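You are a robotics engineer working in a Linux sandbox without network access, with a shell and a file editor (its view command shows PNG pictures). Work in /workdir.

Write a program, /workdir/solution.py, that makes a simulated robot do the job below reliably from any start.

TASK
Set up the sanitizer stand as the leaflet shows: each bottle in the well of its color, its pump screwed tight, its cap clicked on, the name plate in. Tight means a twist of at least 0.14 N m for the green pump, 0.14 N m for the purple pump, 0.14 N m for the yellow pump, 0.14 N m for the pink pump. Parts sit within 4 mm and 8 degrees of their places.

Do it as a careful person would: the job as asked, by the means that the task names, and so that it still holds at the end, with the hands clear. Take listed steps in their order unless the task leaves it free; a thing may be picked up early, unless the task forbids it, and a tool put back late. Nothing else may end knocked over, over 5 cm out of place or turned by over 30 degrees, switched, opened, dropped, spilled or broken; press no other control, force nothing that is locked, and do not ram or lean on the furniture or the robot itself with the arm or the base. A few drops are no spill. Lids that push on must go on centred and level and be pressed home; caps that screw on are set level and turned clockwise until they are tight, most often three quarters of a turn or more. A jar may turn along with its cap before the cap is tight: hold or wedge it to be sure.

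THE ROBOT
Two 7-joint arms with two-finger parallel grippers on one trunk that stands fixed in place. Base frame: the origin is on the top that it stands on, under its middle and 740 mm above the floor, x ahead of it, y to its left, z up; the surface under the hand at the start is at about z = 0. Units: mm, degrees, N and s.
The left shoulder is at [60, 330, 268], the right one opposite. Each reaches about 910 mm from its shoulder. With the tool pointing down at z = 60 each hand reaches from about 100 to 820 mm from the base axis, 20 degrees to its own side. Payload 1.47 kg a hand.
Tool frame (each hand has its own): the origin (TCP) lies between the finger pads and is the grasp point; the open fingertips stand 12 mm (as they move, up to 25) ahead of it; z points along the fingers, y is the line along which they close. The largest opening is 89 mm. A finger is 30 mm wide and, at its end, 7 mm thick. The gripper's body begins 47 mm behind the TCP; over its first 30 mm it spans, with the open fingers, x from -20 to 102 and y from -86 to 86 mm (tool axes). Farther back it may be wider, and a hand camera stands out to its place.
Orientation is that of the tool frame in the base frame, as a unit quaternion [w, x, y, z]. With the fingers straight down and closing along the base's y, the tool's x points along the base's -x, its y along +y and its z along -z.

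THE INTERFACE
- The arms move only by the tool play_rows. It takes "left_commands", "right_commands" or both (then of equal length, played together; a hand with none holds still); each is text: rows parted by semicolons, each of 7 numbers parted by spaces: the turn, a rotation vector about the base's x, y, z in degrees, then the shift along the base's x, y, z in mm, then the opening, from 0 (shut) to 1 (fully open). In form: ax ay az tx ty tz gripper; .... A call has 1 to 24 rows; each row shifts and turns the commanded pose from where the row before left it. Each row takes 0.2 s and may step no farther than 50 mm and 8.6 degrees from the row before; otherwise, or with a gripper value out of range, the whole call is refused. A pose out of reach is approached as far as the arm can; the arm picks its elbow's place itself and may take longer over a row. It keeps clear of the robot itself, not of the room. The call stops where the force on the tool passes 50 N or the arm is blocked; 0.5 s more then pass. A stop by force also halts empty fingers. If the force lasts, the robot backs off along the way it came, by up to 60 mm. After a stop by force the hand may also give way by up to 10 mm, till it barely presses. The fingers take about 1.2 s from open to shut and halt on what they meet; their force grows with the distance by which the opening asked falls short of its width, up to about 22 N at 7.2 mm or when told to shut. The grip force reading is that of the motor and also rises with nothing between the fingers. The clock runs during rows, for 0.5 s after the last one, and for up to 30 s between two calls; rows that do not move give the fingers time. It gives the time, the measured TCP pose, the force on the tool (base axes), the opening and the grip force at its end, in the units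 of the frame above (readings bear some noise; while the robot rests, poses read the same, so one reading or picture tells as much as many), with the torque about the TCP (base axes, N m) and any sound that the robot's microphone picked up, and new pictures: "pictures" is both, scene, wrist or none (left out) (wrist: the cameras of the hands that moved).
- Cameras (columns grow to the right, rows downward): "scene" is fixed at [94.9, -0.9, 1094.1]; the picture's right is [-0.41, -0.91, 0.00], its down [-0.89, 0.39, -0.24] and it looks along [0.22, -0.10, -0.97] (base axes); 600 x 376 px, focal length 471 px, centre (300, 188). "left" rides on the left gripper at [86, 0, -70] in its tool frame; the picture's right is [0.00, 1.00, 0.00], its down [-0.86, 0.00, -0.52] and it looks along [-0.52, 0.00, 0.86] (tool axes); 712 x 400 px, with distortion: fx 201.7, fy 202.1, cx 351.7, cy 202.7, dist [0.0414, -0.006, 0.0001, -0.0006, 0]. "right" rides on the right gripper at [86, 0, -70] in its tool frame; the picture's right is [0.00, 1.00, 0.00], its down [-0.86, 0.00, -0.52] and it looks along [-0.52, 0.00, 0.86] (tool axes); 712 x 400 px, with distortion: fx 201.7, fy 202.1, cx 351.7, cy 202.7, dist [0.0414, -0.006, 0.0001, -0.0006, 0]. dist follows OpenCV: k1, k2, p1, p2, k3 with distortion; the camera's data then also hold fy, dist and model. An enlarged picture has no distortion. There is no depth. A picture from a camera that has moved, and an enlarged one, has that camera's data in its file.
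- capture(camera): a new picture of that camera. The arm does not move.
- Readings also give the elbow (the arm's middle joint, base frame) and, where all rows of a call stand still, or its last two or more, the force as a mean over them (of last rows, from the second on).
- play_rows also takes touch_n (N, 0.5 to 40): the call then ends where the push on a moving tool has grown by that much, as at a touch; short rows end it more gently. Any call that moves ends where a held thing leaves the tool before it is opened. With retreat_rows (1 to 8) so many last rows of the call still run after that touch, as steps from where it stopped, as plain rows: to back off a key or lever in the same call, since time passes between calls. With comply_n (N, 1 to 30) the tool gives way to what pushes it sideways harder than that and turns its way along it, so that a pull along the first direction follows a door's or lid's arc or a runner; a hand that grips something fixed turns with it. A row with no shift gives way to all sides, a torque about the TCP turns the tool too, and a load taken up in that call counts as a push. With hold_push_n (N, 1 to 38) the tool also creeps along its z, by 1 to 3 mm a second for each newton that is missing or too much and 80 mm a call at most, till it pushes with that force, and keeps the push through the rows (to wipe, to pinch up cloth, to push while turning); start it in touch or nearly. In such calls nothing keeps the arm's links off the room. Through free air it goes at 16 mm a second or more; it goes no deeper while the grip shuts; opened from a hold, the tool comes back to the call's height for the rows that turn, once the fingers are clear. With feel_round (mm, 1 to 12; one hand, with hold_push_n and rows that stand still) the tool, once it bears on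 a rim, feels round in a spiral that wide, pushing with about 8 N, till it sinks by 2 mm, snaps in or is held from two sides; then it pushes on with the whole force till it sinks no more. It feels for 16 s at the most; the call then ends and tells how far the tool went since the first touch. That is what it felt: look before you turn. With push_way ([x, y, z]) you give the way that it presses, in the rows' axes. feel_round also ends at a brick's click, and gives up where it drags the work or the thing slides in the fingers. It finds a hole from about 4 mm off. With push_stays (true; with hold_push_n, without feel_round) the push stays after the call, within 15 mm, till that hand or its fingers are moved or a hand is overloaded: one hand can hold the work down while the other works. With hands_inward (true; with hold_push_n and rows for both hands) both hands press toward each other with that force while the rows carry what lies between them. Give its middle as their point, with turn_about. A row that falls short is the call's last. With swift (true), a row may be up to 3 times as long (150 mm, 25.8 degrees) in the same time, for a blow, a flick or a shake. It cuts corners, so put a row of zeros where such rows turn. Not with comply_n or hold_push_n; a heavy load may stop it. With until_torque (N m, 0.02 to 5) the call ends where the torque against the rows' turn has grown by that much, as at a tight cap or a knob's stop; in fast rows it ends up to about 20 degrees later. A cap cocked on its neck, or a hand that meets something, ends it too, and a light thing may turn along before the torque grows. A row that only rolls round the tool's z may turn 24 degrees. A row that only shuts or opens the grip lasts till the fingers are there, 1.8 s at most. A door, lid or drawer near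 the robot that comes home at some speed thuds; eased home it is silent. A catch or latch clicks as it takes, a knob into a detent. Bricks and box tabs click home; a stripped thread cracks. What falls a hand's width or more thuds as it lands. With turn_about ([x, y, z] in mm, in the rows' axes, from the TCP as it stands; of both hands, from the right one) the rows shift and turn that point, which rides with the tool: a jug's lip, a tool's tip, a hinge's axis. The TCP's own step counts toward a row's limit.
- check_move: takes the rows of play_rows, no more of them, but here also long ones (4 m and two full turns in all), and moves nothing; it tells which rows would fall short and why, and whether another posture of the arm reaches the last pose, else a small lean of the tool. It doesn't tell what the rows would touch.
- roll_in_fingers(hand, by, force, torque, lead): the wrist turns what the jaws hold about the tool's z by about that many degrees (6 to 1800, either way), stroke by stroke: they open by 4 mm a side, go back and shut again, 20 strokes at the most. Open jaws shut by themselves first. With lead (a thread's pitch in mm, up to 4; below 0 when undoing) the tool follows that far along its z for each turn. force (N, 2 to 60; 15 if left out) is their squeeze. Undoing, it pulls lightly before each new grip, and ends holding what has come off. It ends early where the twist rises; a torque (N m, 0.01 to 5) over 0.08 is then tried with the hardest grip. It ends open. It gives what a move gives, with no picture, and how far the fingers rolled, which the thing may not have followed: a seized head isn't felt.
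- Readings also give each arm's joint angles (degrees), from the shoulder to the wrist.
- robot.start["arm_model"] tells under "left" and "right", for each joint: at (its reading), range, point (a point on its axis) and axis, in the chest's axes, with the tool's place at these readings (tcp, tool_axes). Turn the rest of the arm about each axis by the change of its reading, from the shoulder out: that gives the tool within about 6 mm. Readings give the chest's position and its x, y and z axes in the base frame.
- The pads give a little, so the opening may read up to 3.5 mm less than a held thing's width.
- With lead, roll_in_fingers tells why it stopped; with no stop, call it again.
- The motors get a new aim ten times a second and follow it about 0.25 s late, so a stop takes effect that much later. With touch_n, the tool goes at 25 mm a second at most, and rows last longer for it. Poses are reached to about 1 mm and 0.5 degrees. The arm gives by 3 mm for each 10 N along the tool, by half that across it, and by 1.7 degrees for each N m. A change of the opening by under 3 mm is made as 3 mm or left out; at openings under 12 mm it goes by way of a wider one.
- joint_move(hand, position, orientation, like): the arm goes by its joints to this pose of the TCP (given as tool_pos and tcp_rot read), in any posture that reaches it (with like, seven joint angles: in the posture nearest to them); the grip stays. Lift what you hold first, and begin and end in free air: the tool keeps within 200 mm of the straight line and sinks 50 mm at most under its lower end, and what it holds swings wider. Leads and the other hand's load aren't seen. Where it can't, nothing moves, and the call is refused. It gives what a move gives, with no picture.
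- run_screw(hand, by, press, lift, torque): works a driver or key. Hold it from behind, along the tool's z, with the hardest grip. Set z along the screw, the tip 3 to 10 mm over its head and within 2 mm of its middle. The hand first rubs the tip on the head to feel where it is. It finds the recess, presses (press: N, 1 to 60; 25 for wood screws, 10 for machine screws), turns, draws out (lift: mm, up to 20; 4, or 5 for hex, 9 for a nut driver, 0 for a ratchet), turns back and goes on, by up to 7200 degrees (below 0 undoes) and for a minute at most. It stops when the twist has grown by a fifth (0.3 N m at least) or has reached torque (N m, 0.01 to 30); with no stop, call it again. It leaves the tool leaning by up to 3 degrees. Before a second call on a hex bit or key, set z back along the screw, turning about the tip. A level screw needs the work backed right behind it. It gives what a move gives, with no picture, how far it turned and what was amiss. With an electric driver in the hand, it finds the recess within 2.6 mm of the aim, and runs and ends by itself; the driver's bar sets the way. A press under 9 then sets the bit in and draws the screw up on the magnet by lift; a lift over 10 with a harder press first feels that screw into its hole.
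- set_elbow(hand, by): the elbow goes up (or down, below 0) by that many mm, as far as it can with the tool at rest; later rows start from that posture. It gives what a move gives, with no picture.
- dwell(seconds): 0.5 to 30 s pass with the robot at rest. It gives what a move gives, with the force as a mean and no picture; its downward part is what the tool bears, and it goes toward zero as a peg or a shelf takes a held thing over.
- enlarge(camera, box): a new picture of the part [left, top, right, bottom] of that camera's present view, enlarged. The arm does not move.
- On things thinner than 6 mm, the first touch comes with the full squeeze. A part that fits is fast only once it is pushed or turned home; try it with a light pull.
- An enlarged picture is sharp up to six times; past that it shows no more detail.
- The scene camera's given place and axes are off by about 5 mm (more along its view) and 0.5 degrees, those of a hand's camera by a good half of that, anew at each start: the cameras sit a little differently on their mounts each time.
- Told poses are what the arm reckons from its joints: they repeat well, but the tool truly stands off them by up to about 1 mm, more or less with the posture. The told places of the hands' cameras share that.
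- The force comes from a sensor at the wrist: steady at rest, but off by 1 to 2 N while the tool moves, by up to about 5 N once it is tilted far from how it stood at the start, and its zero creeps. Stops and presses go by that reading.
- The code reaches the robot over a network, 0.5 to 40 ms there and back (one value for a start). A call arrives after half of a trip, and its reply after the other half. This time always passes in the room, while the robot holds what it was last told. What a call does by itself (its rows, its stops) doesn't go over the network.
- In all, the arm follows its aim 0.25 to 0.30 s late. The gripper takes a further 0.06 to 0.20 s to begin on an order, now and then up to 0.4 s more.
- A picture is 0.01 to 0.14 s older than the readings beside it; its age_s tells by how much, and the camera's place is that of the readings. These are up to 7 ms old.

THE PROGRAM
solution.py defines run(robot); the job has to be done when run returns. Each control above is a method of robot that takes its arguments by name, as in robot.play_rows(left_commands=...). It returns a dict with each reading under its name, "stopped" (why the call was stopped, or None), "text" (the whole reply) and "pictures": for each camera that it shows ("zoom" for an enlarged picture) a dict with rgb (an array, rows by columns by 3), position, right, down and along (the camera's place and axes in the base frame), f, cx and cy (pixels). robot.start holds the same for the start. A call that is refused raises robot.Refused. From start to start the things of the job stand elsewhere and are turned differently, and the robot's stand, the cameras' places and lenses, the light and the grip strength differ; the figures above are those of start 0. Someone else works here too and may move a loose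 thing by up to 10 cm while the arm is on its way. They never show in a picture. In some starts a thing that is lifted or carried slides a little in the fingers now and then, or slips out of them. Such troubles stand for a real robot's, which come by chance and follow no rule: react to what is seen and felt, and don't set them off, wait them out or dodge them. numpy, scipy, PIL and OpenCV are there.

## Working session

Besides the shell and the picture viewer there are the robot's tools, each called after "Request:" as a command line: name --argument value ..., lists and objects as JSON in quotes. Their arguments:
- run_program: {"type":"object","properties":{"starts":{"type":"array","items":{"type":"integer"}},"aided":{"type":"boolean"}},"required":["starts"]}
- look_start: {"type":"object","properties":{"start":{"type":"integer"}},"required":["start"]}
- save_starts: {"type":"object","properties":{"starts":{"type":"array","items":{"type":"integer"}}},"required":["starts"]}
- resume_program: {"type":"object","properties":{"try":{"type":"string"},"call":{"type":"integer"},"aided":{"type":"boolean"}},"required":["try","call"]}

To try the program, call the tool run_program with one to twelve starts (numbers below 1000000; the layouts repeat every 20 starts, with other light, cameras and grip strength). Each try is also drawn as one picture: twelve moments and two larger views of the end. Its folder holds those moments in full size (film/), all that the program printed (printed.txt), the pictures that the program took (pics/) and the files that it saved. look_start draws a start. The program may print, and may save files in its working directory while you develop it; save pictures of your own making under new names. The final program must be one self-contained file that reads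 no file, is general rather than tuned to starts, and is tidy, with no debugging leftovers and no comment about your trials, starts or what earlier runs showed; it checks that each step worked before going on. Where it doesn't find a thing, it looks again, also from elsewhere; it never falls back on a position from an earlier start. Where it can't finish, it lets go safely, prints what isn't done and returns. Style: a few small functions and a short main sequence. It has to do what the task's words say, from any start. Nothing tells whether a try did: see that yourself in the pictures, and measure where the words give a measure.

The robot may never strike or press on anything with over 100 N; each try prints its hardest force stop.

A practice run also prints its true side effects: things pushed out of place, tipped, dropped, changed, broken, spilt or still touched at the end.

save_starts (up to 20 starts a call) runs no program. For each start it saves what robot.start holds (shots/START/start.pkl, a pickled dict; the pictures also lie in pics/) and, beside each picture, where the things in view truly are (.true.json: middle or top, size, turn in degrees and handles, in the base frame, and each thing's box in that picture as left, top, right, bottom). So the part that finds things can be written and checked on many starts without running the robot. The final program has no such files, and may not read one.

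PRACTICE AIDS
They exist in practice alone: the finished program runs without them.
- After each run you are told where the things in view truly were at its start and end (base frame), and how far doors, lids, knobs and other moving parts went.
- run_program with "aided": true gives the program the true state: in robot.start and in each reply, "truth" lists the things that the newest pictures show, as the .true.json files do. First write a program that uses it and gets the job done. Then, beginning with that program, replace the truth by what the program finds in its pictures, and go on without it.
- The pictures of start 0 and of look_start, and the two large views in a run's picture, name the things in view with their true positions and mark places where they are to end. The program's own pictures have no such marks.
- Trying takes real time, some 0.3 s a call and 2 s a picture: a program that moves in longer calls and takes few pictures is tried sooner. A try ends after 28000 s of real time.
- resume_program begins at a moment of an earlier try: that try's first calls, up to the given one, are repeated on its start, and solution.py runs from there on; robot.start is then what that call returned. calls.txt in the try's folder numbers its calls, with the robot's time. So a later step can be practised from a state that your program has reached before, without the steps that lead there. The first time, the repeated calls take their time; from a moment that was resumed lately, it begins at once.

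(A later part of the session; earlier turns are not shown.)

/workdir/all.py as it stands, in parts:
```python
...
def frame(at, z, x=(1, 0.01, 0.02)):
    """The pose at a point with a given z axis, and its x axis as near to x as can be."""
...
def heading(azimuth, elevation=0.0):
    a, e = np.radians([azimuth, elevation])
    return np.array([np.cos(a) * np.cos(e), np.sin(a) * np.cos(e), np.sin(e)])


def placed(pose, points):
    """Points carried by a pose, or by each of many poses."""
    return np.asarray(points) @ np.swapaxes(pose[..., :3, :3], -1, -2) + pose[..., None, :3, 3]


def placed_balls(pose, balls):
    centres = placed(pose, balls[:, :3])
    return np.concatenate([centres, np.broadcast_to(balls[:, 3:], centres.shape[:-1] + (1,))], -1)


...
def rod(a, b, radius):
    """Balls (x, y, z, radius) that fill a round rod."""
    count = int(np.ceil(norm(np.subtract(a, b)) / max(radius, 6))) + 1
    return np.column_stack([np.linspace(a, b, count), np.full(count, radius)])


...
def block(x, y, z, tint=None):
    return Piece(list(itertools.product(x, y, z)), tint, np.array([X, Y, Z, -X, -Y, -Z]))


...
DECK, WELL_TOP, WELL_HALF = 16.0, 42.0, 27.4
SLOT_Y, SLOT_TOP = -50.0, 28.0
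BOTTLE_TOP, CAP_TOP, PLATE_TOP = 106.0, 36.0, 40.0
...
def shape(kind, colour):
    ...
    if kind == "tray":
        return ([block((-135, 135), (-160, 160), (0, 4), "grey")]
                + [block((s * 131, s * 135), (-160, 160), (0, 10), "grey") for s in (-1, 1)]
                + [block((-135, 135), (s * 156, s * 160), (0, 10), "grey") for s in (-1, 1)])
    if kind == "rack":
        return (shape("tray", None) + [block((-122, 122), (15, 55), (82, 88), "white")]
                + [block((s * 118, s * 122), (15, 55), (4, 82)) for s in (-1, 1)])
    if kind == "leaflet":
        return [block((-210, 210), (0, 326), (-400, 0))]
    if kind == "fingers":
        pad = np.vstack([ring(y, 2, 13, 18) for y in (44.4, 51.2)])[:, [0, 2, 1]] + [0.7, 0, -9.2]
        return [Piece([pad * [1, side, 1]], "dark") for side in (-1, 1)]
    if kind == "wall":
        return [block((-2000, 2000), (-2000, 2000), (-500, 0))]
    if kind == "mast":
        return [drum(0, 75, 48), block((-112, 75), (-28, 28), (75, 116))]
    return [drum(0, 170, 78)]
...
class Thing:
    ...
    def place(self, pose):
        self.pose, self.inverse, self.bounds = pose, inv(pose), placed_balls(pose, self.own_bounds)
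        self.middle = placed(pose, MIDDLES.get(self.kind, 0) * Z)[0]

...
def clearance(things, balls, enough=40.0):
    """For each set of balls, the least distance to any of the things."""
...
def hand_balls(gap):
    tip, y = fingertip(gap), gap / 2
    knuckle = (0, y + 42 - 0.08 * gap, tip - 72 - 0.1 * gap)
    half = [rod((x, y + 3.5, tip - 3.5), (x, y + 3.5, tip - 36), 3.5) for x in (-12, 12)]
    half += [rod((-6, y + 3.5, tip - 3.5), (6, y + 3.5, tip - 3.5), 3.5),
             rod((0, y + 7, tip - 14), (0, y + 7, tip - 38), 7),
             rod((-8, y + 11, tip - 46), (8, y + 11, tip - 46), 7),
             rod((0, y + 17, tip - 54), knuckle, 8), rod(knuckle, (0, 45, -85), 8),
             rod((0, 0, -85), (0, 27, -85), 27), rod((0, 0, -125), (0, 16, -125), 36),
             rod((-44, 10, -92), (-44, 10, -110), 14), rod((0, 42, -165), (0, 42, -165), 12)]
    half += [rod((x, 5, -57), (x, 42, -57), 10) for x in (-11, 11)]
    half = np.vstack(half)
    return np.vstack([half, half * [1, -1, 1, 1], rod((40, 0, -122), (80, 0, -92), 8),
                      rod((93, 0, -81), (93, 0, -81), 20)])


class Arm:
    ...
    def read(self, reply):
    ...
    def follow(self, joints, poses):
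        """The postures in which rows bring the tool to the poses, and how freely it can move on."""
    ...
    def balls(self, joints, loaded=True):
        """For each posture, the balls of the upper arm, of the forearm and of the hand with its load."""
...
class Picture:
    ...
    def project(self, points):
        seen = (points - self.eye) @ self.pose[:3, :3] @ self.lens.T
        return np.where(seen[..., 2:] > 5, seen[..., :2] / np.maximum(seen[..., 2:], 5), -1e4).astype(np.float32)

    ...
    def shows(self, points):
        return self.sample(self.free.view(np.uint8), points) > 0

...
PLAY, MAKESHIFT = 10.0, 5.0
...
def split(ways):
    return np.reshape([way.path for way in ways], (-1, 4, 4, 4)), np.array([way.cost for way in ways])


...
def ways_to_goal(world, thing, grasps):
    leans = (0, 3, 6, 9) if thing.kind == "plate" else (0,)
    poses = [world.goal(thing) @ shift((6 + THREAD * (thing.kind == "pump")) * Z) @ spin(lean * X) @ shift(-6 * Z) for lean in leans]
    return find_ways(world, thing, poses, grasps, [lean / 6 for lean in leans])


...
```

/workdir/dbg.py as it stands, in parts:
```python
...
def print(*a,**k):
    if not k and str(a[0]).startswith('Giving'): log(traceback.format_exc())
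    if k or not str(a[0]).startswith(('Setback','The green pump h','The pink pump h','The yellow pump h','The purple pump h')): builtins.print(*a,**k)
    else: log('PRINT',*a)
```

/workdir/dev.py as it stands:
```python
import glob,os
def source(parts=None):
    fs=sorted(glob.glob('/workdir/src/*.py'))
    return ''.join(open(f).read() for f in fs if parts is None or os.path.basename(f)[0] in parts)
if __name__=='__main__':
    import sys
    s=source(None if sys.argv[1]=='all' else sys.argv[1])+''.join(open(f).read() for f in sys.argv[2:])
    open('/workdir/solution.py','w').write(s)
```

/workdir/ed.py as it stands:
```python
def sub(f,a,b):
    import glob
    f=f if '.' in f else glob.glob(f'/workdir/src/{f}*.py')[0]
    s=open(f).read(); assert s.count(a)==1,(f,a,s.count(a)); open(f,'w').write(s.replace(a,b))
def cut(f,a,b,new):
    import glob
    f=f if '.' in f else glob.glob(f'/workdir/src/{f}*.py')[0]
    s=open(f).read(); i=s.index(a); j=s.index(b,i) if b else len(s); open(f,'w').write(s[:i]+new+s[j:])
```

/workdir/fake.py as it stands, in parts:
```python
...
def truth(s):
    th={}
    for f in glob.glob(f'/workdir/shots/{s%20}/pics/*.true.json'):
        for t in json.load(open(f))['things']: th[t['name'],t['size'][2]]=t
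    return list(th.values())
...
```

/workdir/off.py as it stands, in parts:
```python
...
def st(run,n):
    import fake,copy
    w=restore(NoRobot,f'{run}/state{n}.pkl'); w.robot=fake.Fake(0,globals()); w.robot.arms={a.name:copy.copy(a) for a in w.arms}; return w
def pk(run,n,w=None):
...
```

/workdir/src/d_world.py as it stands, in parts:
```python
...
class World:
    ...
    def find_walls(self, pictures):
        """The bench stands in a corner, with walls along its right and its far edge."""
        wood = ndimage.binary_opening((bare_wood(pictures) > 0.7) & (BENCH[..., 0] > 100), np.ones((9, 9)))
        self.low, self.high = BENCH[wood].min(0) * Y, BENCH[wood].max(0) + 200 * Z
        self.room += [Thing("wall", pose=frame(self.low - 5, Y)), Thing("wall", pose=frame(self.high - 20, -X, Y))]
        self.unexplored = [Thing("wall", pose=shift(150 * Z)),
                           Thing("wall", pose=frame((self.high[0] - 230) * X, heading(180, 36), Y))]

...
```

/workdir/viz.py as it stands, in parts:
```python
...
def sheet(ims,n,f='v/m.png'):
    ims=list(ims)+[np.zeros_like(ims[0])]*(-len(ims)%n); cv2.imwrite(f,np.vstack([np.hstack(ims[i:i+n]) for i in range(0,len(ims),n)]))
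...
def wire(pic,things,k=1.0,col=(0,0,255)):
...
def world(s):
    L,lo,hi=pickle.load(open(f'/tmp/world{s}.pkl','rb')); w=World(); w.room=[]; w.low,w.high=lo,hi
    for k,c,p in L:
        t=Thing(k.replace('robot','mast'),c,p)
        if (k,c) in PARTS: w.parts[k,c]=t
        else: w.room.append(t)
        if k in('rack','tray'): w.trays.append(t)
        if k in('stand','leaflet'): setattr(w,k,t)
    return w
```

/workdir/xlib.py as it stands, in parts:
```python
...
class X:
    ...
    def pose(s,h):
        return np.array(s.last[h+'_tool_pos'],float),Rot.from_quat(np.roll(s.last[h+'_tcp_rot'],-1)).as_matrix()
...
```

```bash
cd /workdir && X="PRINT\|let_go\|fit find\|fit aim\| find (\|advance" ./G 032_start13 640 830; echo; X="PRINT\|let_go\|fit find\|fit aim\| find (\|advance\|review\|fit check" ./G 032_start17 150 345 | grep -v "play 4"
```

```text
642 insert right [1116s sim 1099]
644 fit measure_hold purple cap q 0.26 n 4 [0 0.1 0 0.2 0 0.1] at [338.6 84.4 195.8] err [-0.4 0.5 -0.2]
653  r play 4 [344.7 79.7 161.9] gap 29.9 F [0.2 -0.2 0.9] touch 
654  r play 20 [345.3 80 160.9] gap 30.4 F [0.4 -0.4 0.7] heard: snap | touch snap
659 fit check purple cap q 0.24 n 22 [0 0 0 0.2 0.2 -0.] at [339.2 84.5 126.5] err [0.2 -0.5 -0.5]
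659 SETBACK insert the purple cap is not in its place
667 take pink cap left cost 4.5 tilt 0 slant 0 [226.9 5.6 105.9] [226.9 5.6 35.9] [1185s sim 1145]
671 fit take pink cap q 0.89 n 34 [0 0 0 -0.4 0.3 0.] at [226.5 6 0.] err [0.5 0 0.]
676 insert left [1196s sim 1158]
678 fit measure_hold pink cap q 0.83 n 16 [0 -0.1 0 0 0 0.5] at [348.5 -43 194.8] err [0.5 0 -0.2]
683  l play 4 [349.2 -43 164.5] gap 30.4 F [-0.7 -0.2 1.5] touch 
684  l play 20 [351.3 -46.2 160.9] gap 29.9 F [-0.9 0.4 2.3] heard: snap | touch snap
688 fit check pink cap q 0.82 n 19 [0 0 0 -0.2 -0.3 0.] at [348.5 -43.1 126.5] err [0.5 -0.1 -0.5]
689 take green cap left cost 5.5 tilt 15 slant 15 [516.5 83.8 105.4] [516.5 83.8 35.4] [1223s sim 1177]
693 fit take green cap q 0.62 n 33 [0 0 0 -0.9 0 0.] at [519.3 83.9 0.] err [-0.7 -0.1 0.] tilt 180
698 insert left [1233s sim 1190]
700 fit measure_hold green cap q 0.73 n 13 [0 0.9 0 0.6 0 -0.2] at [334.8 149.8 196.9] err [-0.4 -0.6 -0.1] tilt 180
704  l play 4 [332.6 145.3 190.1] gap 30.8 F [-0.6 -0.3 1.9] touch 
705 review [1243s sim 1198]
711 fit review stand q 0.78 n 993 [0 0 0.1 0.4 -1 0.] at [341.3 52.1 0.] err [0.3 -0.7 0.]
712 SETBACK insert the left arm has no free way
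712 put_aside left [1261s sim 1211]
714 fit measure_hold green cap q 0.78 n 16 [0 0.4 0 0.2 0 0.4] at [379.1 340.6 110.4] err [0.1 -0.2 -0.6] tilt 179
717  l play 3 [382.5 336.3 39.1] gap 30.8 F [-0.8 -0.6 0.9] touch 
720 click purple cap [1273s sim 1224]
730 make_room green cap [1286s sim 1241]
731 take green cap left cost 10.8 tilt 135 slant 45 [395.9 339.4 108.1] [395.9 339.6 38.1] [1296s sim 1248]
735 fit take green cap q 0.88 n 35 [0 0 0 -1.5 0.8 0.] at [379 340.4 39.] err [-1 0.4 -1.] tilt 180
742 put_aside left [1308s sim 1264]
745 fit measure_hold green cap q 0.74 n 15 [0 0.4 0 -0.3 0 -1.6] at [361.2 520.6 86.2] err [-0.4 0.5 -0.7] tilt 90
748  l play 3 [360.9 525.7 29.1] gap 29.7 F [-0.6 -0.4 0.8] touch 
752 take green cap left cost 10.1 tilt 90 slant 0 [359.1 544.6 98.5] [359.1 544.6 28.5] [1330s sim 1283]
757 fit take green cap q 0.87 n 35 [0.1 0 -0.8 3.8 -0.1 -0.] at [365 522.6 15.] err [-0.4 0.6 0.1] tilt 89
762 insert left [1343s sim 1301]
763  l play [361.3 186.8 270.8] gap 0.0 F [0.1 0 -0.6] heard: thud | the held thing left the tool thud
763 SETBACK insert the held thing left the tool; the commanded pose is now the measured one
770 take green cap left cost 6.0 tilt 15 slant 15 [495.7 119 105.4] [495.7 119 35.4] [1364s sim 1320]
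774 fit take green cap q 0.75 n 33 [0 0 0 0.3 0.8 0.] at [493.5 117.2 0.] err [0.5 0.2 0.] tilt 180
780 insert left [1376s sim 1337]
782 fit measure_hold green cap q 0.77 n 15 [0 -1.5 0 -2.6 0 -3.8] at [337.3 149.1 199.3] err [-1.1 0 2.3] tilt 180
789  l play 4 [334.2 147.6 190.3] gap 30.4 F [-0.7 0 2.1] touch 
790 review [1396s sim 1353]
796 fit review stand q 0.82 n 731 [0 0 0 0.5 -0.3 0.] at [341.3 52.5 0.] err [0.3 -0.3 0.]
799 SETBACK insert the left arm has no free way
799 put_aside left [1416s sim 1370]
801 fit measure_hold green cap q 0.83 n 16 [0 -0.4 0 0.2 0 0.9] at [379.6 340.2 108.8] err [-0.3 0.3 0.8] tilt 179
804  l play 3 [379.8 339.6 38.9] gap 30.4 F [-0.3 -0.2 1.] touch 
807 make_room green cap [1428s sim 1384]
808 take green cap left cost 10.1 tilt 120 slant 60 [398.9 339.9 104.8] [398.9 339.7 34.8] [1442s sim 1392]
812 fit take green cap q 0.62 n 31 [0 0 0 -0.3 0.3 0.] at [379.7 340 39.] err [-0.3 0 -1.] tilt 180
817 put_aside left [1454s sim 1407]
820 fit measure_hold green cap q 0.84 n 17 [0 -1.3 0 0.1 0 -0.3] at [361.4 522.2 85.] err [-0.1 1.1 -0.5] tilt 90
824  l play 3 [359.7 529.1 34.3] gap 30.4 F [-0.9 0.1 1.1] touch 
828 take green cap left cost 9.9 tilt 90 slant 0 [358.2 544.3 99.5] [358.2 544.3 29.5] [1478s sim 1427]

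207 fit measure_hold green bottle q 0.28 n 89 [0 0.7 0 -0.2 0 -2.8] at [315 39 87.9] err [2.7 2.1 -0.1] tilt 4
257 fit measure_hold green bottle q 0.30 n 82 [0 2 0 1.7 0 -5.2] at [311.9 37.8 87.] err [6.7 -0.2 0.] tilt 11
262 fit measure_hold green bottle q 0.29 n 80 [0 0.1 0 0.4 0 0.1] at [318 39.1 86.5] err [4.7 -0.1 1.5] tilt 3
309 SETBACK insert the green bottle does not go in
309 put_aside left [457s sim 438]
311  l play [353.5 197.6 259.8] gap 0.0 F [1.5 -0.3 -0.3] heard: thud | the held thing left the tool thud
311 SETBACK put_aside the held thing left the tool; the commanded pose is now the measured one
318 take purple bottle left cost 4.7 tilt 0 slant 0 [418.2 57.3 143.6] [418.2 57.3 73.6] [475s sim 454]
322 fit take purple bottle q 0.88 n 96 [0 0 -0.3 -0.3 -0.4 0.] at [417.9 56.9 0.] err [-0.1 0.9 0.]
327 insert left [483s sim 467]
329 fit measure_hold purple bottle q 0.87 n 78 [0 -0.5 0 -0.2 0 4.5] at [317.1 -25.9 81.9] err [1 -0.3 1.9]
342 take green bottle left cost 10.4 tilt 40 slant 43 [261.4 111.4 107.8] [262.9 111 37.9] [507s sim 491]
```

```bash
cd /workdir && X="PRINT\|let_go\|fit find\| find (\|advance\|review\|fit check" ./G 032_start17 40 215 | grep -v "pink\|yellow\|purple" | awk '!/play 4/ || ++n<12'; ./F 032_start17 147 149 150 151 152 207 209 210 211 257 262 >/dev/null; ls runs/032_start17/f01[4-9]* runs/032_start17/f02[0-9]*
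```

```text
44 take green bottle left cost 15.6 tilt 40 slant 40 [82.7 215.7 192.3] [82.7 215.7 122.3] [83s sim 67]
49 fit take green bottle q 0.95 n 91 [0 0 0.1 0.2 -1.5 -0.] at [81.5 225.8 -0.] err [0.5 -0.2 -0.]
55 insert left [95s sim 83]
56 DROP ('bottle', 'green') [81.5 226.6 131.3] [0 0 1.]
57  l play [83.4 214.9 253.5] gap 28.8 F [0.6 0.2 -0.1] heard: thud thud
58 SETBACK insert dropped
74 insert left [119s sim 110]
76  l play [418.1 56.9 226.3] gap 51.1 F [0 0.2 0.] heard: thud thud
77 SETBACK insert dropped
95 insert left [150s sim 147]
99 fit aim stand q 0.85 n 324 [0 0 -0.1 0.4 0.8 0.] at [315.7 -55.9 0.] err [0.7 1.4 0.]
103  l play 4 [315.2 -88.4 89.9] gap 44.0 F [0.6 -0.2 0.6] touch 
118 insert left [178s sim 178]
122 fit aim stand q 0.94 n 66 [0 0 0.1 -0.1 -0.4 0.] at [315.6 -56.3 0.] err [0.6 1 0.]
125  l play 4 [314.4 -152.3 89.2] gap 44.0 F [0.2 0.4 0.5] touch 
131 take green bottle left cost 17.3 tilt 60 slant 30 [-54.2 198.5 107.3] [-54.2 199.5 37.3] [197s sim 193]
136 fit take green bottle q 0.83 n 106 [0.1 0.7 0.1 1.3 -0.9 0.] at [66 205.3 22.2] err [0.1 -0.7 0.5] tilt 90
141 insert left [211s sim 211]
145 fit measure_hold green bottle q 0.59 n 86 [0 -0.8 0 -0.3 0 1.1] at [317.1 38.6 86.2] err [0.3 0.5 0.2] tilt 1
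151 fit aim stand q 0.91 n 56 [0 0 -0.1 -0.2 -0.2 0.] at [315.5 -56.5 0.] err [0.5 0.8 0.]
154  l play 4 [318.6 55.6 154.6] gap 22.0 F [0.7 -0.2 0.4] touch 
157  l play 4 [319.4 56.3 154.9] gap 21.7 F [0 0 0.6] touch 
161  l play 4 [317 56.3 154.6] gap 22.0 F [1.7 -0.6 0.5] touch 
164  l play 4 [318.4 57.6 154.3] gap 22.0 F [1 -0.4 0.2] touch 
168  l play 4 [318.7 55.8 154.4] gap 21.7 F [0.8 -0.5 0.1] touch 
171  l play 4 [319.4 57.1 154.5] gap 21.7 F [0.5 -0.3 0.8] touch 
174  l play 4 [319.4 55.6 154.4] gap 22.0 F [0.4 -0.4 0.5] touch 
178  l play 4 [321.3 57.3 154.7] gap 21.7 F [0.5 -0.1 0.6] touch 
180  l play 4 [317 58.1 158.7] gap 21.7 F [0.3 0 -0.7] touch 
207 fit measure_hold green bottle q 0.28 n 89 [0 0.7 0 -0.2 0 -2.8] at [315 39 87.9] err [2.7 2.1 -0.1] tilt 4
212 fit aim stand q 0.85 n 215 [0 0 0.2 0.6 0.7 0.] at [315.5 -56.1 0.] err [0.5 1.2 0.]
runs/032_start17/f0145bottle.jpg
runs/032_start17/f0150stand.jpg
runs/032_start17/f0151stand.jpg
runs/032_start17/f0200stand.jpg
runs/032_start17/f0203stand.jpg
runs/032_start17/f0207bottle.jpg
runs/032_start17/f0211stand.jpg
runs/032_start17/f0212stand.jpg
runs/032_start17/f0250stand.jpg
runs/032_start17/f0253stand.jpg
runs/032_start17/f0257bottle.jpg
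runs/032_start17/f0262bottle.jpg
runs/032_start17/f0266stand.jpg
runs/032_start17/f0267stand.jpg
```

View /workdir/v/m.png

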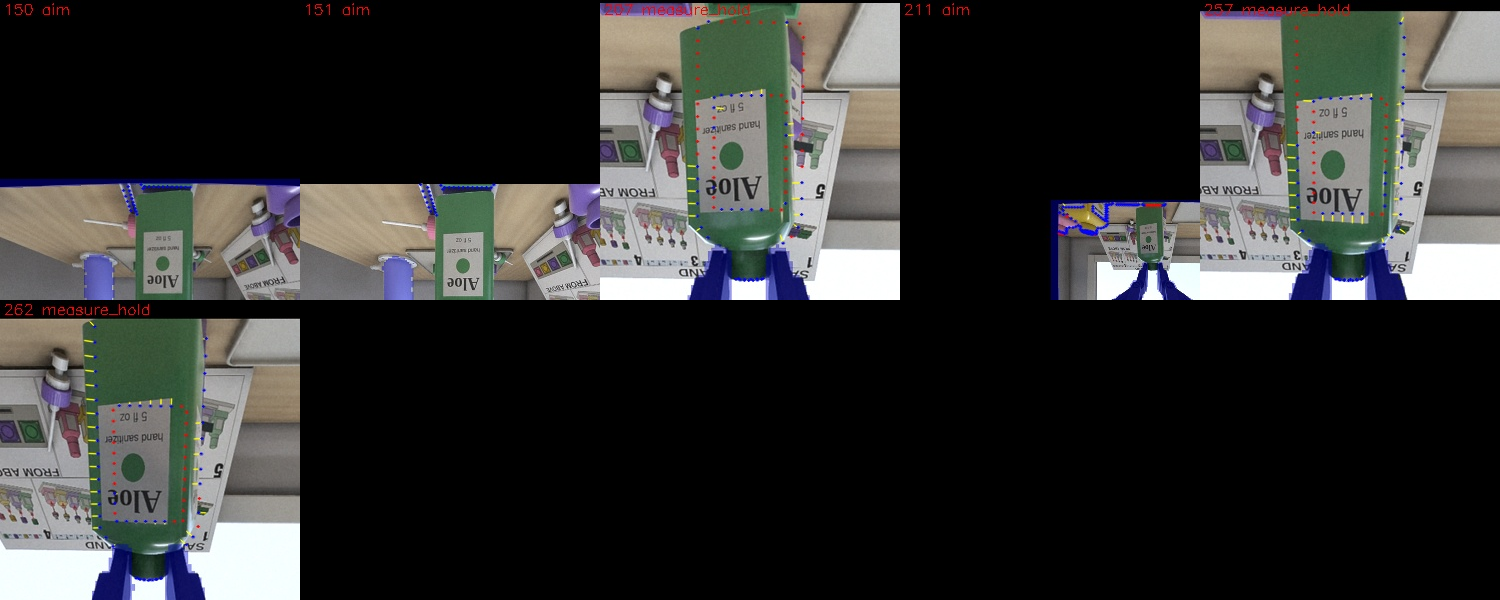

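```bash
cd /workdir && python3 - <<'E'
import ast
for l in open('runs/032_start17/truth.txt'):
    n,d=l.split(' ',1); d=ast.literal_eval(d)
    if 130<int(n)<270 and 'aloe bottle' in d: print(n,d['aloe bottle'])
E
```

```text
135 ([13.0, 203.0, 22.0], 93.0, 90)
136 ([13.0, 203.0, 22.0], 93.0, 90)
145 ([317.0, 39.0, 139.0], -175.0, 1)
148 ([317.0, 39.0, 139.0], -175.0, 1)
150 ([317.0, 39.0, 139.0], -175.0, 1)
151 ([317.0, 39.0, 139.0], -175.0, 1)
199 ([315.0, 40.0, 141.0], -168.0, 4)
200 ([315.0, 40.0, 141.0], -168.0, 4)
202 ([315.0, 40.0, 141.0], -168.0, 3)
203 ([315.0, 40.0, 141.0], -168.0, 3)
207 ([313.0, 37.0, 141.0], -78.0, 4)
209 ([313.0, 37.0, 141.0], -78.0, 4)
211 ([313.0, 37.0, 141.0], -78.0, 4)
212 ([313.0, 37.0, 141.0], -78.0, 4)
249 ([307.0, 38.0, 140.0], -75.0, 11)
250 ([307.0, 38.0, 140.0], -75.0, 11)
252 ([307.0, 38.0, 140.0], -75.0, 11)
253 ([307.0, 38.0, 140.0], -75.0, 11)
257 ([307.0, 38.0, 140.0], -75.0, 11)
259 ([307.0, 38.0, 140.0], -75.0, 11)
262 ([313.0, 39.0, 138.0], -75.0, 3)
264 ([313.0, 39.0, 138.0], -75.0, 3)
266 ([313.0, 39.0, 138.0], -75.0, 3)
267 ([313.0, 39.0, 138.0], -75.0, 3)
```

```bash
cd /workdir && python3 - <<'E'
from ed import sub
sub('g','''def ways_to_goal(world, thing, grasps):
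''','''def ways_to_goal(world, thing, grasps):
    """Ways to put a part in its place. Held by the neck, a bottle may turn and miss its square well."""
    grasps = [grasp for grasp in grasps if thing.kind != "bottle" or grasp.cost < MAKESHIFT]
''')
E
export X="PRINT\|let_go\|fit find\| find (\|advance\|review\|fit check"; g(){ echo "-- $1"; ./G 032_start$1 $2 $3; }; g 13 538 549; g 17 532 543; g 15 136 189; g 15 730 741; g 4 494 505;  g 4 678 780; g 8 183 194; g 4 128 144
```

```text
-- 13
540 take green cap left cost 4.4 tilt 0 slant 0 [459.7 122.1 105.9] [459.7 122.1 35.9] [926s sim 935]
544 fit take green cap q 0.87 n 34 [0 0 -0.1 1.9 1.1 0.] at [461.6 123.2 0.] err [-0.4 0.2 0.]
549  l play [461.6 122.7 106.5] gap 0.0 F [-0.4 -0.1 0.7] the held thing left the tool 
549 SETBACK take the fingers did not get the green cap
-- 17
533 make_room purple pump [837s sim 802]
534 take purple pump right cost 0.2 tilt 105 slant 31 [469.2 -85.9 114.4] [475 -74.2 45.7] [850s sim 810]
538 fit take purple pump q 0.77 n 83 [-0.3 -0.7 -0.2 -0.6 -0.3 -0.7] at [482.5 -75.7 31.5] err [-0.1 0.2 0.9] tilt 133
540  r play 6 [473.7 -73.9 50.5] gap 42.5 F [-0.2 1.5 0.2] touch 
543 SETBACK take the fingers did not get the purple pump
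-- 15
138 take pink bottle left cost 16.4 tilt 60 slant 30 [515.1 253 116.5] [515.5 253 46.5] [218s sim 203]
142 fit take pink bottle q 0.89 n 103 [0.2 0 -0.2 0.9 0 0.8] at [516.5 326.7 33.5] err [0.4 -0.3 0.5] tilt 90
144  l play 6 [516.4 252.5 57.] gap 54.0 F [-0.1 0 -0.3] touch 
147 SETBACK take the fingers did not get the pink bottle
155 take green bottle left cost 13.9 tilt 40 slant 54 [255.2 493.6 106.9] [248.4 497.8 37.4] [235s sim 225]
162 fit take green bottle q 0.82 n 104 [-0.1 -0.4 0.1 0.7 -0.4 0.] at [207.5 430.8 32.] err [0.8 0.2 -1.] tilt 94
167 insert left [249s sim 245]
170 fit measure_hold green bottle q 0.85 n 83 [0 0.7 0 1 0 -0.9] at [327.1 205.3 85.8] err [0 -0.4 -0.2] tilt 1
172 fit aim stand q 0.95 n 138 [0 0 -0.1 -0.2 -1.4 0.] at [324.2 105.9 0.] err [-0.8 -0.8 0.]
175  l play 4 [326.6 211.5 94.3] gap 44.0 F [-0.3 0.5 0.5] touch 
180 take pink bottle left cost 12.1 tilt 60 slant 30 [515.7 252.6 117.4] [516.1 252.6 47.4] [268s sim 264]
184 fit take pink bottle q 0.85 n 101 [0.4 -0.2 0.1 -0.4 0 -0.2] at [515.9 326.3 33.5] err [-0.1 -0.7 0.2] tilt 90
186  l play 6 [516.2 251.3 53.9] gap 54.0 F [-0.2 0 -0.4] touch 
189 SETBACK take the fingers did not get the pink bottle
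-- 15
730 take pink cap right cost 5.5 tilt 15 slant 15 [253.2 -292.4 109.4] [253.2 -292.4 39.4] [1223s sim 1179]
735 fit take pink cap q 0.89 n 34 [0 0 0 -0.1 -0.1 0.] at [250 -294.3 4.] err [0 -0.3 0.]
741 SETBACK take the fingers did not get the pink cap
-- 4
495 take purple pump right cost 9.5 tilt 75 slant 21 [359.3 -386.4 147.1] [341.8 -381.7 79.5] [852s sim 897]
499 fit take purple pump q 0.39 n 84 [5.5 -1.9 -4.2 5 -0.3 -5.6] at [342 -384.9 59.2] err [10.2 13 41.7] tilt 89
505 SETBACK take the fingers did not get the purple pump
-- 4
679 take green cap right cost 7.6 tilt 0 slant 0 [288 -61 160.9] [288 -61 35.9] [1183s sim 1206]
685 fit take green cap q 0.66 n 33 [0 0 0 0.2 -0.6 0.] at [288.2 -61.6 0.] err [0.2 -0.6 0.] tilt 180
688  r play 6 [289 -61 51.3] gap 41.2 F [-0.1 0.3 0.] touch 
690 SETBACK take the fingers did not get the green cap
697 take yellow cap right cost 5.2 tilt 0 slant 0 [487.9 7.6 105.9] [487.9 7.6 35.9] [1209s sim 1232]
701 fit take yellow cap q 0.91 n 34 [0 0 0 0.1 -0.1 0.] at [488 7.5 0.] err [0 -0.5 0.]
706 insert right [1218s sim 1246]
708 fit measure_hold yellow cap q 0.80 n 15 [0 0.6 0 0.7 0 0.4] at [314.4 61.6 196.] err [-0.7 0.8 -1.]
710 fit aim stand q 0.80 n 866 [0 0 0.1 0.5 1.2 -0.] at [320.2 94.4 0.] err [0.4 0.1 0.]
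713  r play 4 [315.6 63.8 163.7] gap 30.8 F [-0.2 0.1 1.] touch 
714  r play 20 [315.9 64.4 162.3] gap 30.8 F [-0.3 -0.4 1.] heard: snap | touch snap
720 take green cap right cost 8.9 tilt 0 slant 0 [287.8 -61.4 170.9] [287.8 -61.4 45.9] [1242s sim 1265]
724 fit take green cap q 0.70 n 33 [0 0 0 0.1 -0.5 0.] at [287.9 -61.9 0.] err [-0.1 -0.9 0.] tilt 180
726  r play 6 [287.9 -62.2 50.1] gap 40.8 F [-0.1 0.2 -0.1] touch 
729 SETBACK take the fingers did not get the green cap
737 take green cap right cost 8.0 tilt 15 slant 15 [288.9 -64.5 160.4] [288.9 -64.5 35.4] [1264s sim 1294]
744 fit take green cap q 0.79 n 34 [0 0 0 -0.1 1 0.] at [287.9 -60 0.] err [-0.1 1 0.] tilt 180
750 insert right [1280s sim 1318]
752 fit measure_hold green cap q 0.81 n 15 [0 -0.2 0 -0.6 0 -1.2] at [335.2 190.1 197.6] err [-0.8 1 0.6] tilt 180
754 fit aim stand q 0.82 n 594 [0 0 0 0 0.3 -0.] at [320.3 94.7 0.] err [0.4 0.4 0.]
756  r play 4 [338.7 187 190.4] gap 30.0 F [0 0.1 0.5] touch 
765 SETBACK insert the right arm has no free way
765 put_aside right [1314s sim 1346]
768 SETBACK put_aside the right arm has no free way
770  r play 3 [398.4 356.8 39.2] gap 30.0 F [-0.2 0.4 0.3] touch 
773 make_room green cap [1334s sim 1366]
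776 take green cap left cost 10.7 tilt 135 slant 45 [407.4 346.6 109.6] [407.7 346.7 39.6] [1354s sim 1385]
780 fit take green cap q 0.88 n 35 [0 0 0 -1.5 -0.1 0.] at [398.4 360 39.] err [-0.6 1 -1.] tilt 180
-- 8
185 take pink bottle left cost 19.9 tilt 60 slant 36 [503.8 6.9 171.5] [465.5 -47 41.9] [307s sim 289]
191 fit take pink bottle q 0.77 n 109 [-0.3 -0.8 0.1 0.7 -0.8 0.] at [347.4 -57.6 26.6] err [0.4 -0.8 0.6] tilt 90
192  l play 6 [506 -39.2 59.3] gap 31.9 F [0.4 0.4 0.1] touch 
194 SETBACK take the fingers did not get the pink bottle
-- 4
131 make_room purple bottle [193s sim 199]
132 take purple bottle left cost 5.1 tilt 100 slant 8 [553 443.6 111.1] [550.3 450.7 41.5] [199s sim 201]
136 fit take purple bottle q 0.88 n 89 [-0.4 -0.2 0 0.5 -0.1 0.] at [490 427.4 43.3] err [1.4 -0.2 -0.5] tilt 105
143 put_aside left [211s sim 221]
144  l play [415 360.4 191.6] gap 0.0 F [0.7 -0.2 -0.1] heard: thud | the held thing left the tool thud
144 SETBACK put_aside the held thing left the tool; the commanded pose is now the measured one
```

```bash
cd /workdir && cat > TOUCH.py <<'E'
# TOUCH.py run:pic:x,y,z ... nearest hand balls at a touch
exec(open('/workdir/off.py').read())
for a in sys.argv[1:]:
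    run,n,xyz=a.split(':'); p=pk(run,int(n)); arm=p.arm; T=arm.pose.copy(); T[:3,3]=eval(xyz); hb=hand_balls(round(arm.gap)); B=placed_balls(T,hb)
    q=arm.follow(arm.joints[None],T[None])[0]; q=arm.follow(q,T[None])[0]; up,fo,_=arm.balls(q); print(a,'x',T[:3,0],'y',T[:3,1])
    for t in p.things:
        c=clearance([t],B[:,None],25); i=c.argmin(); f=clearance([t],fo,25)[0]
        if c[i]<20 or f<20: print('   ',t,'%.1f'%c[i],hb[i],'fore %.0f'%f)
E
python3 TOUCH.py 032_start15:142:516.4,252.5,57 032_start15:184:516.2,251.3,53.9 032_start4:685:289,-61,51.3 032_start4:724:287.9,-62.2,50.1 032_start17:538:473.7,-73.9,50.5 032_start8:191:506,-39.2,59.3; grep -h "^144 \|^186 " runs/032_start15/all.txt | cut -c1-330;  grep -h "^688 \|^726 " runs/032_start4/all.txt| cut -c1-330; grep -h "^73[6-9] \|^74[01] " runs/032_start15/all.txt | cut -c1-130;
```

```text
032_start15:142:516.4,252.5,57 x [ 0.  -0.9 -0.5] y [-1. -0. -0.]
    leaflet 8.2 [ 12.  -30.5  18.6   3.5] fore 25
    pink bottle 4.6 [12.  30.5  2.3  3.5] fore 25
032_start15:184:516.2,251.3,53.9 x [0.  0.9 0.5] y [ 1. -0.  0.]
    leaflet 6.5 [-12.   30.5  18.6   3.5] fore 25
    pink bottle 5.3 [ 12.  -30.5  13.2   3.5] fore 25
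032_start4:685:289,-61,51.3 x [-0.3  1.   0. ] y [1.  0.3 0. ]
    rack 17.3 [-12.  -24.   20.5   3.5] fore 25
    stand 9.3 [12.  24.  20.5  3.5] fore 25
    pink pump 10.3 [  0.  27. -85.  27.] fore 25
    pink bottle 8.5 [ 11.   32.8 -57.   10. ] fore 25
    pink cap 4.1 [   0.   16. -125.   36.] fore 25
    green cap 4.3 [  0.  -24.   20.5   3.5] fore 25
032_start4:724:287.9,-62.2,50.1 x [0.7 0.7 0. ] y [ 0.7 -0.7  0. ]
    rack 16.1 [-12.   24.   20.5   3.5] fore 25
    stand 8.9 [ 12.  -24.   20.5   3.5] fore 25
    pink pump 12.9 [  0. -27. -85.  27.] fore 25
    pink bottle 9.0 [ 11.  -32.8 -57.   10. ] fore 25
    pink cap 6.5 [   0.  -16. -125.   36.] fore 25
    green cap 4.7 [  0.  -24.   20.5   3.5] fore 25
032_start17:538:473.7,-73.9,50.5 x [ 0.7 -0.5  0.5] y [-0.4 -0.9 -0.2]
    wall 19.2 [-12.   24.5  20.4   3.5] fore 25
    leaflet 9.4 [ 12.  -24.5  20.4   3.5] fore 25
    purple pump 4.4 [-6.  24.5 20.4  3.5] fore 25
032_start8:191:506,-39.2,59.3 x [-0.9  0.2  0.5] y [-0.   0.9 -0.4]
    leaflet 10.9 [-44.  10. -92.  14.] fore 19
144 l play 6 [516.4 252.5  57. ] gap 54.0 F [-0.1  0.  -0.3] T [0.03, 0.0, 0.0] stopped in row 1 (left hand): the force on the tool changed by as much as was asked; the commanded pose now lies on the row's line, as far along as the tool got
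186 l play 6 [516.2 251.3  53.9] gap 54.0 F [-0.2  0.  -0.4] T [0.04, -0.02, -0.02] stopped in row 1 (left hand): the force on the tool changed by as much as was asked; the commanded pose now lies on the row's line, as far along as the tool got
688 r play 6 [289.  -61.   51.3] gap 41.2 F [-0.1  0.3  0. ] T [-0.05, -0.01, -0.03] stopped in row 1 (right hand): the force on the tool changed by as much as was asked; the commanded pose now lies on the row's line, as far along as the tool got
726 r play 6 [287.9 -62.2  50.1] gap 40.8 F [-0.1  0.2 -0.1] T [-0.04, -0.02, -0.03] stopped in row 1 (right hand): the force on the tool changed by as much as was asked; the commanded pose now lies on the row's line, as far along as the tool got
736 r play 6 [ 253.3 -292.1   59.8] gap 41.3 F [-0.5  0.3  0.2] T [-0.05, -0.08, 0.01] 
737 r play 6 [ 253.4 -292.2   39.1] gap 41.3 F [-0.4  0.3  0.2] T [-0.03, -0.08, 0.02] 
738 r play [ 253.4 -292.1   39. ] gap 0.0 F [-0.5  0.3  0.3] T [-0.04, -0.09, 0.02] 
739 r play [ 253.5 -292.2   39. ] gap 40.8 F [-0.6  0.1  0.3] T [-0.01, -0.1, 0.01] 
740 r play [ 252.4 -292.9   59.6] gap 40.8 F [-0.5  0.   0.1] T [-0.02, -0.08, 0.0] 
741 r play [ 253.  -292.5  109.9] gap 40.8 F [-0.4  0.1  0.2] T [-0.03, -0.08, 0.0] 
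```

```bash
cd /workdir && cat > /tmp/t3.py <<'E'
exec(open('/workdir/off.py').read()); import fake
exec('def world'+open('/workdir/viz.py').read().split('def world')[1])
for s in (0,4,8,15,17,11):
    W=world(s); t=[t for t in fake.truth(s) if 'leaflet' in t['name']][0]
    print(s,placed(W.leaflet.pose,[(0,0,0),(0,163,0)]).ravel(),t['centre'],t['size'],{k:v for k,v in t.items() if k not in('name','centre','size','box')})
p=pk('032_start15',141); q=pk('032_start8',190); r=pk('032_start17',537)
sheet([wire(x,[x.by['leaflet',None]],1.0) for x in (p,q,r)],2)
E
python3 /tmp/t3.py
```

```text
0 [540.  -76.    0.  635.8 -76.  131.9] [635.0, -78.0, 133.0] [420.0, 193.0, 265.0] {'yaw': -90.0, 'tilt': 0, 'foot_top_z': [0.0, 265.0]}
4 [540.   92.    0.  635.8  92.  131.9] [633.0, 95.0, 133.0] [420.0, 193.0, 265.0] {'yaw': -90.0, 'tilt': 0, 'foot_top_z': [0.0, 265.0]}
8 [540.   96.    0.  635.8  96.  131.9] [633.0, 95.0, 133.0] [420.0, 193.0, 265.0] {'yaw': -90.0, 'tilt': 0, 'foot_top_z': [0.0, 265.0]}
15 [536.   96.    0.  631.8  96.  131.9] [633.0, 95.0, 133.0] [420.0, 193.0, 265.0] {'yaw': -90.0, 'tilt': 0, 'foot_top_z': [0.0, 265.0]}
17 [488.  -56.    0.  583.8 -56.  131.9] [583.0, -55.0, 133.0] [420.0, 193.0, 265.0] {'yaw': -90.0, 'tilt': 0, 'foot_top_z': [0.0, 265.0]}
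11 [488.  -56.    0.  583.8 -56.  131.9] [583.0, -55.0, 133.0] [420.0, 193.0, 265.0] {'yaw': -90.0, 'tilt': 0, 'foot_top_z': [0.0, 265.0]}
```

View /workdir/v/m.png

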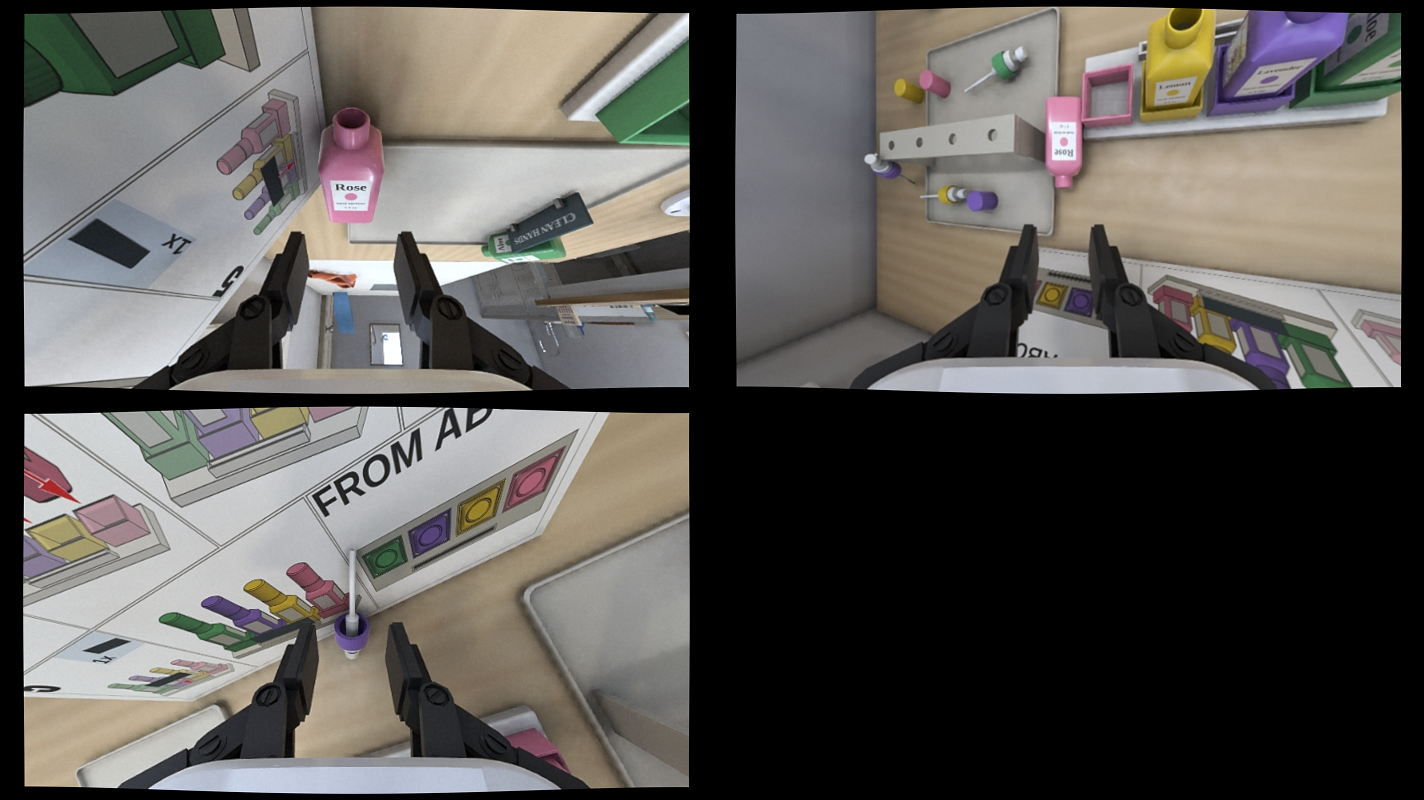

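```bash
cd /workdir && cat > /tmp/t3.py <<'E'
exec(open('/workdir/off.py').read())
ims=[]
for run,ns in (('032_start17',range(20,140)),('032_start15',range(20,140))):
  best=None
  for n in ns:
    if not os.path.exists(f'/workdir/runs/{run}/p{n}.pkl'): continue
    p=pk(run,n)
    if p.lens[0,0]>210: continue
    L=st(run,sorted(int(f.split('state')[1][:-4]) for f in glob.glob(f'/workdir/runs/{run}/state*'))[0]).world.leaflet if not best else L
    f=L.pose[:3,3]; c=np.array([f+(134,s*210,265) for s in(-1,1)]); k=p.shows(c[None]).sum()*1000+abs(p.eye[1]-f[1])
    if not best or k>best[0]: best=(k,p)
  p=best[1]; im=p.rgb[:,:,::-1].copy()
  for d,col in((134,(0,255,0)),(193,(0,0,255))):
    for a,b in (((0,-210,0),(d,-210,265)),((d,-210,265),(d,210,265)),((d,210,265),(0,210,0))):
        for uv in p.project(f+np.linspace(a,b,25)):
            if uv[0]>0: cv2.circle(im,tuple(uv.astype(int)),1,col,-1)
  ims.append(im)
sheet(ims,2)
E
python3 /tmp/t3.py
```

```text
(no output)
```

View /workdir/v/m.png

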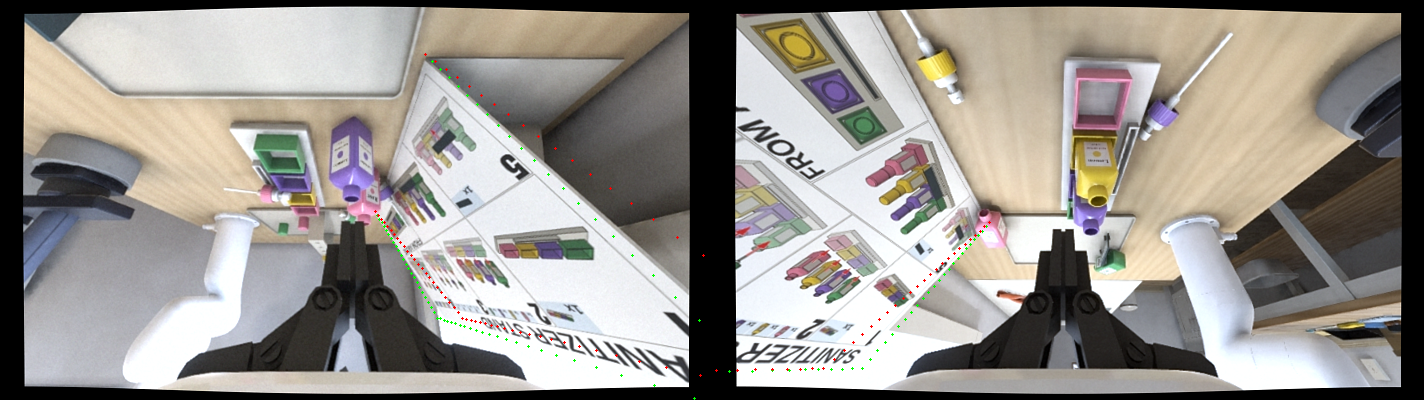

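```bash
cd /workdir && python3 - <<'E'
from ed import sub
s=open('src/d_world.py').read(); print(s.count('heading(180, 36)'))
s=s.replace('heading(180, 36)','heading(180, LEAFLET_LEAN)'); open('src/d_world.py','w').write(s)
sub('b','[block((-210, 210), (0, 326), (-400, 0))]','[block((-213, 213), (-3, 296), (-400, 2))]')
sub('b','SLOT_Y, SLOT_TOP = -50.0, 28.0','SLOT_Y, SLOT_TOP, LEAFLET_LEAN = -50.0, 28.0, 25.0')
sub('c','''rod((0, 42, -165), (0, 42, -165), 12)]''','''rod((0, 42, -165), (0, 42, -165), 12),
             rod((40, 13, -122), (80, 10, -92), 8)]''')
sub('c','''half * [1, -1, 1, 1], rod((40, 0, -122), (80, 0, -92), 8),
                      rod((93''','''half * [1, -1, 1, 1], rod((93''')
s=open('viz.py').read()
s=s.replace("        t=Thing(k.replace('robot','mast'),c,p)","        if k=='leaflet': p=frame(p[:3,3],heading(180,25),-Y)\n        t=Thing(k.replace('robot','mast'),c,p)")
open('viz.py','w').write(s)
E
python3 TOUCH.py 032_start4:685:289,-61,49 032_start4:724:287.9,-62.2,48 | grep "pink cap"; export X="PRINT\|let_go\|advance\|review\|fit check"; ./G 032_start4 277 292;  ./G 032_start4 425 520 | grep -v "play"; ./G 032_start8 760 830 | grep -v play
```

```text
2
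    pink cap -4.4 [  51.4   12.1 -113.4    8. ] fore 25
    pink cap -2.9 [  57.1  -11.7 -109.1    8. ] fore 25
277 DROP ('pump', 'purple') [479.5 -223.1 255.] [0.8 0.6 0.2]
278  r play [485.1 -224.4 270.1] gap 39.2 F [0.2 0.4 -0.2] heard: thud thud
279 SETBACK insert dropped
279 find ('pump', 'purple') [410s sim 451]
285 fit find purple pump q 0.00 n 0 [0 0 0 0 0 0.] at [479.6 -224.4 255.3] err [64.9 -74.6 229.8] tilt 90
290 fit find purple pump q 0.00 n 0 [0 0 0 0 0 0.] at [479.6 -224.4 255.3] err [64.9 -74.6 229.8] tilt 90
291 take yellow pump right cost 14.6 tilt 90 slant 15 [497.7 -428.4 166.7] [464.6 -471.1 31.4] [427s sim 468]
431 make_room purple pump [663s sim 721]
436 SETBACK make_room there is no room for the fingers at the purple pump
436 find ('pump', 'purple') [706s sim 753]
442 fit find purple pump q 0.88 n 214 [0.4 -0.2 -0.1 0.6 0 -0.2] at [398.2 -140.3 19.9] err [-0.9 -0.6 0.] tilt 90
442 make_room purple pump [717s sim 765]
443 take pink cap right cost 6.1 tilt 15 slant 15 [420.1 -230.6 164.4] [420.1 -230.6 39.4] [745s sim 783]
450 fit take pink cap q 0.85 n 32 [0 0 0 -0.5 -1 0.] at [416.1 -231.7 4.] err [0.1 0.3 0.]
455 put_aside right [760s sim 806]
460 fit measure_hold pink cap q 0.84 n 16 [0 0 0 0.1 0 0.3] at [400 360.2 74.8] err [0.1 0.3 -0.2]
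466 make_room purple pump [779s sim 827]
470 SETBACK make_room there is no room for the fingers at the purple pump
470 find ('pump', 'purple') [797s sim 844]
476 fit find purple pump q 0.86 n 206 [0.3 0 0.2 0.1 0 -0.2] at [398.3 -140.3 19.8] err [-0.7 -0.6 -0.2] tilt 90
476 make_room purple pump [807s sim 855]
477 take purple pump right cost 23.9 tilt 90 slant 45 [455.3 -190 82.9] [406.2 -183.6 33.4] [818s sim 861]
482 fit take purple pump q 0.87 n 107 [-0.1 0 -0.6 -0.3 0.3 -0.] at [398 -140 20.] err [-1.3 -0.2 0.] tilt 90
487 put_aside right [830s sim 878]
490 fit measure_hold purple pump q 0.92 n 63 [0 -0.3 0 0 0 -0.2] at [356.6 -389 137.3] err [-0.6 -0.7 -0.6] tilt 91
495 take purple pump right cost 9.5 tilt 75 slant 21 [359.3 -386.4 147.1] [341.8 -381.7 79.5] [852s sim 897]
499 fit take purple pump q 0.39 n 84 [5.5 -1.9 -4.2 5 -0.3 -5.6] at [342 -384.9 59.2] err [10.2 13 41.7] tilt 89
505 SETBACK take the fingers did not get the purple pump
505 find ('pump', 'purple') [861s sim 911]
511 fit find purple pump q 0.23 n 206 [-0.3 0.1 -1.3 0.3 -0.2 -0.2] at [337.3 -384.8 64.5] err [6.6 12.7 49.5] tilt 89
512 take purple pump right cost 14.4 tilt 75 slant 21 [354.8 -399.7 102.1] [337.6 -394.1 34.5] [873s sim 919]
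518 fit take purple pump q 0.83 n 104 [0.6 -0.2 0 -0.4 -0.5 -0.] at [330.9 -398 16.] err [-0.3 -0.4 0.8] tilt 89
760 DROP ('plate', 'teal') [297.1 113.3 144.5] [-0.2 0 1.]
762 SETBACK insert dropped
762 find ('plate', 'teal') [1357s sim 1312]
768 fit find teal plate q 0.28 n 69 [-5.6 1.1 4.8 8.1 -13.8 3.7] at [305 99.6 148.3] err [219.2 -2.4 165.8] tilt 90
771 make_room teal plate [1376s sim 1328]
773 SETBACK make_room there is no room for the fingers at the teal plate
773 find ('plate', 'teal') [1383s sim 1333]
779 fit find teal plate q 0.34 n 102 [-9.1 -18.5 -2.1 -1.8 -11.1 -10.] at [87.9 101.7 31.8] err [15.6 -14.9 41.9] tilt 90
782 make_room teal plate [1401s sim 1354]
784 SETBACK make_room there is no room for the fingers at the teal plate
784 find ('plate', 'teal') [1407s sim 1358]
790 fit find teal plate q 0.86 n 105 [0.7 0.2 0.1 -0.3 0 -1.] at [69.6 120.4 1.1] err [-0.2 0.6 -0.5] tilt 90
793 make_room teal plate [1424s sim 1380]
795 SETBACK make_room there is no room for the fingers at the teal plate
795 find ('plate', 'teal') [1431s sim 1385]
801 fit find teal plate q 0.87 n 105 [0.1 0.1 0 0.1 -0.2 -1.] at [69.6 120.2 1.1] err [-0.1 0.4 -0.6] tilt 90
804 make_room teal plate [1451s sim 1407]
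805 take teal plate left cost 11.3 tilt 90 slant 1 [63.6 91.9 94.8] [64.2 91.2 24.8] [1455s sim 1408]
814 fit take teal plate q 0.83 n 52 [0.5 0.2 0 -0.1 0.1 -0.] at [69.5 120.4 2.2] err [-0.3 0.5 0.3] tilt 90
819 put_aside left [1471s sim 1430]
822 fit measure_hold teal plate q 0.86 n 33 [0 -0.5 0 -0.1 0 0.8] at [360.1 381 75.5] err [0.5 -0.2 -0.6] tilt 91
829 take teal plate left cost 13.9 tilt 90 slant 0 [403.7 359.5 98.2] [403.4 359.2 28.2] [1489s sim 1447]
```

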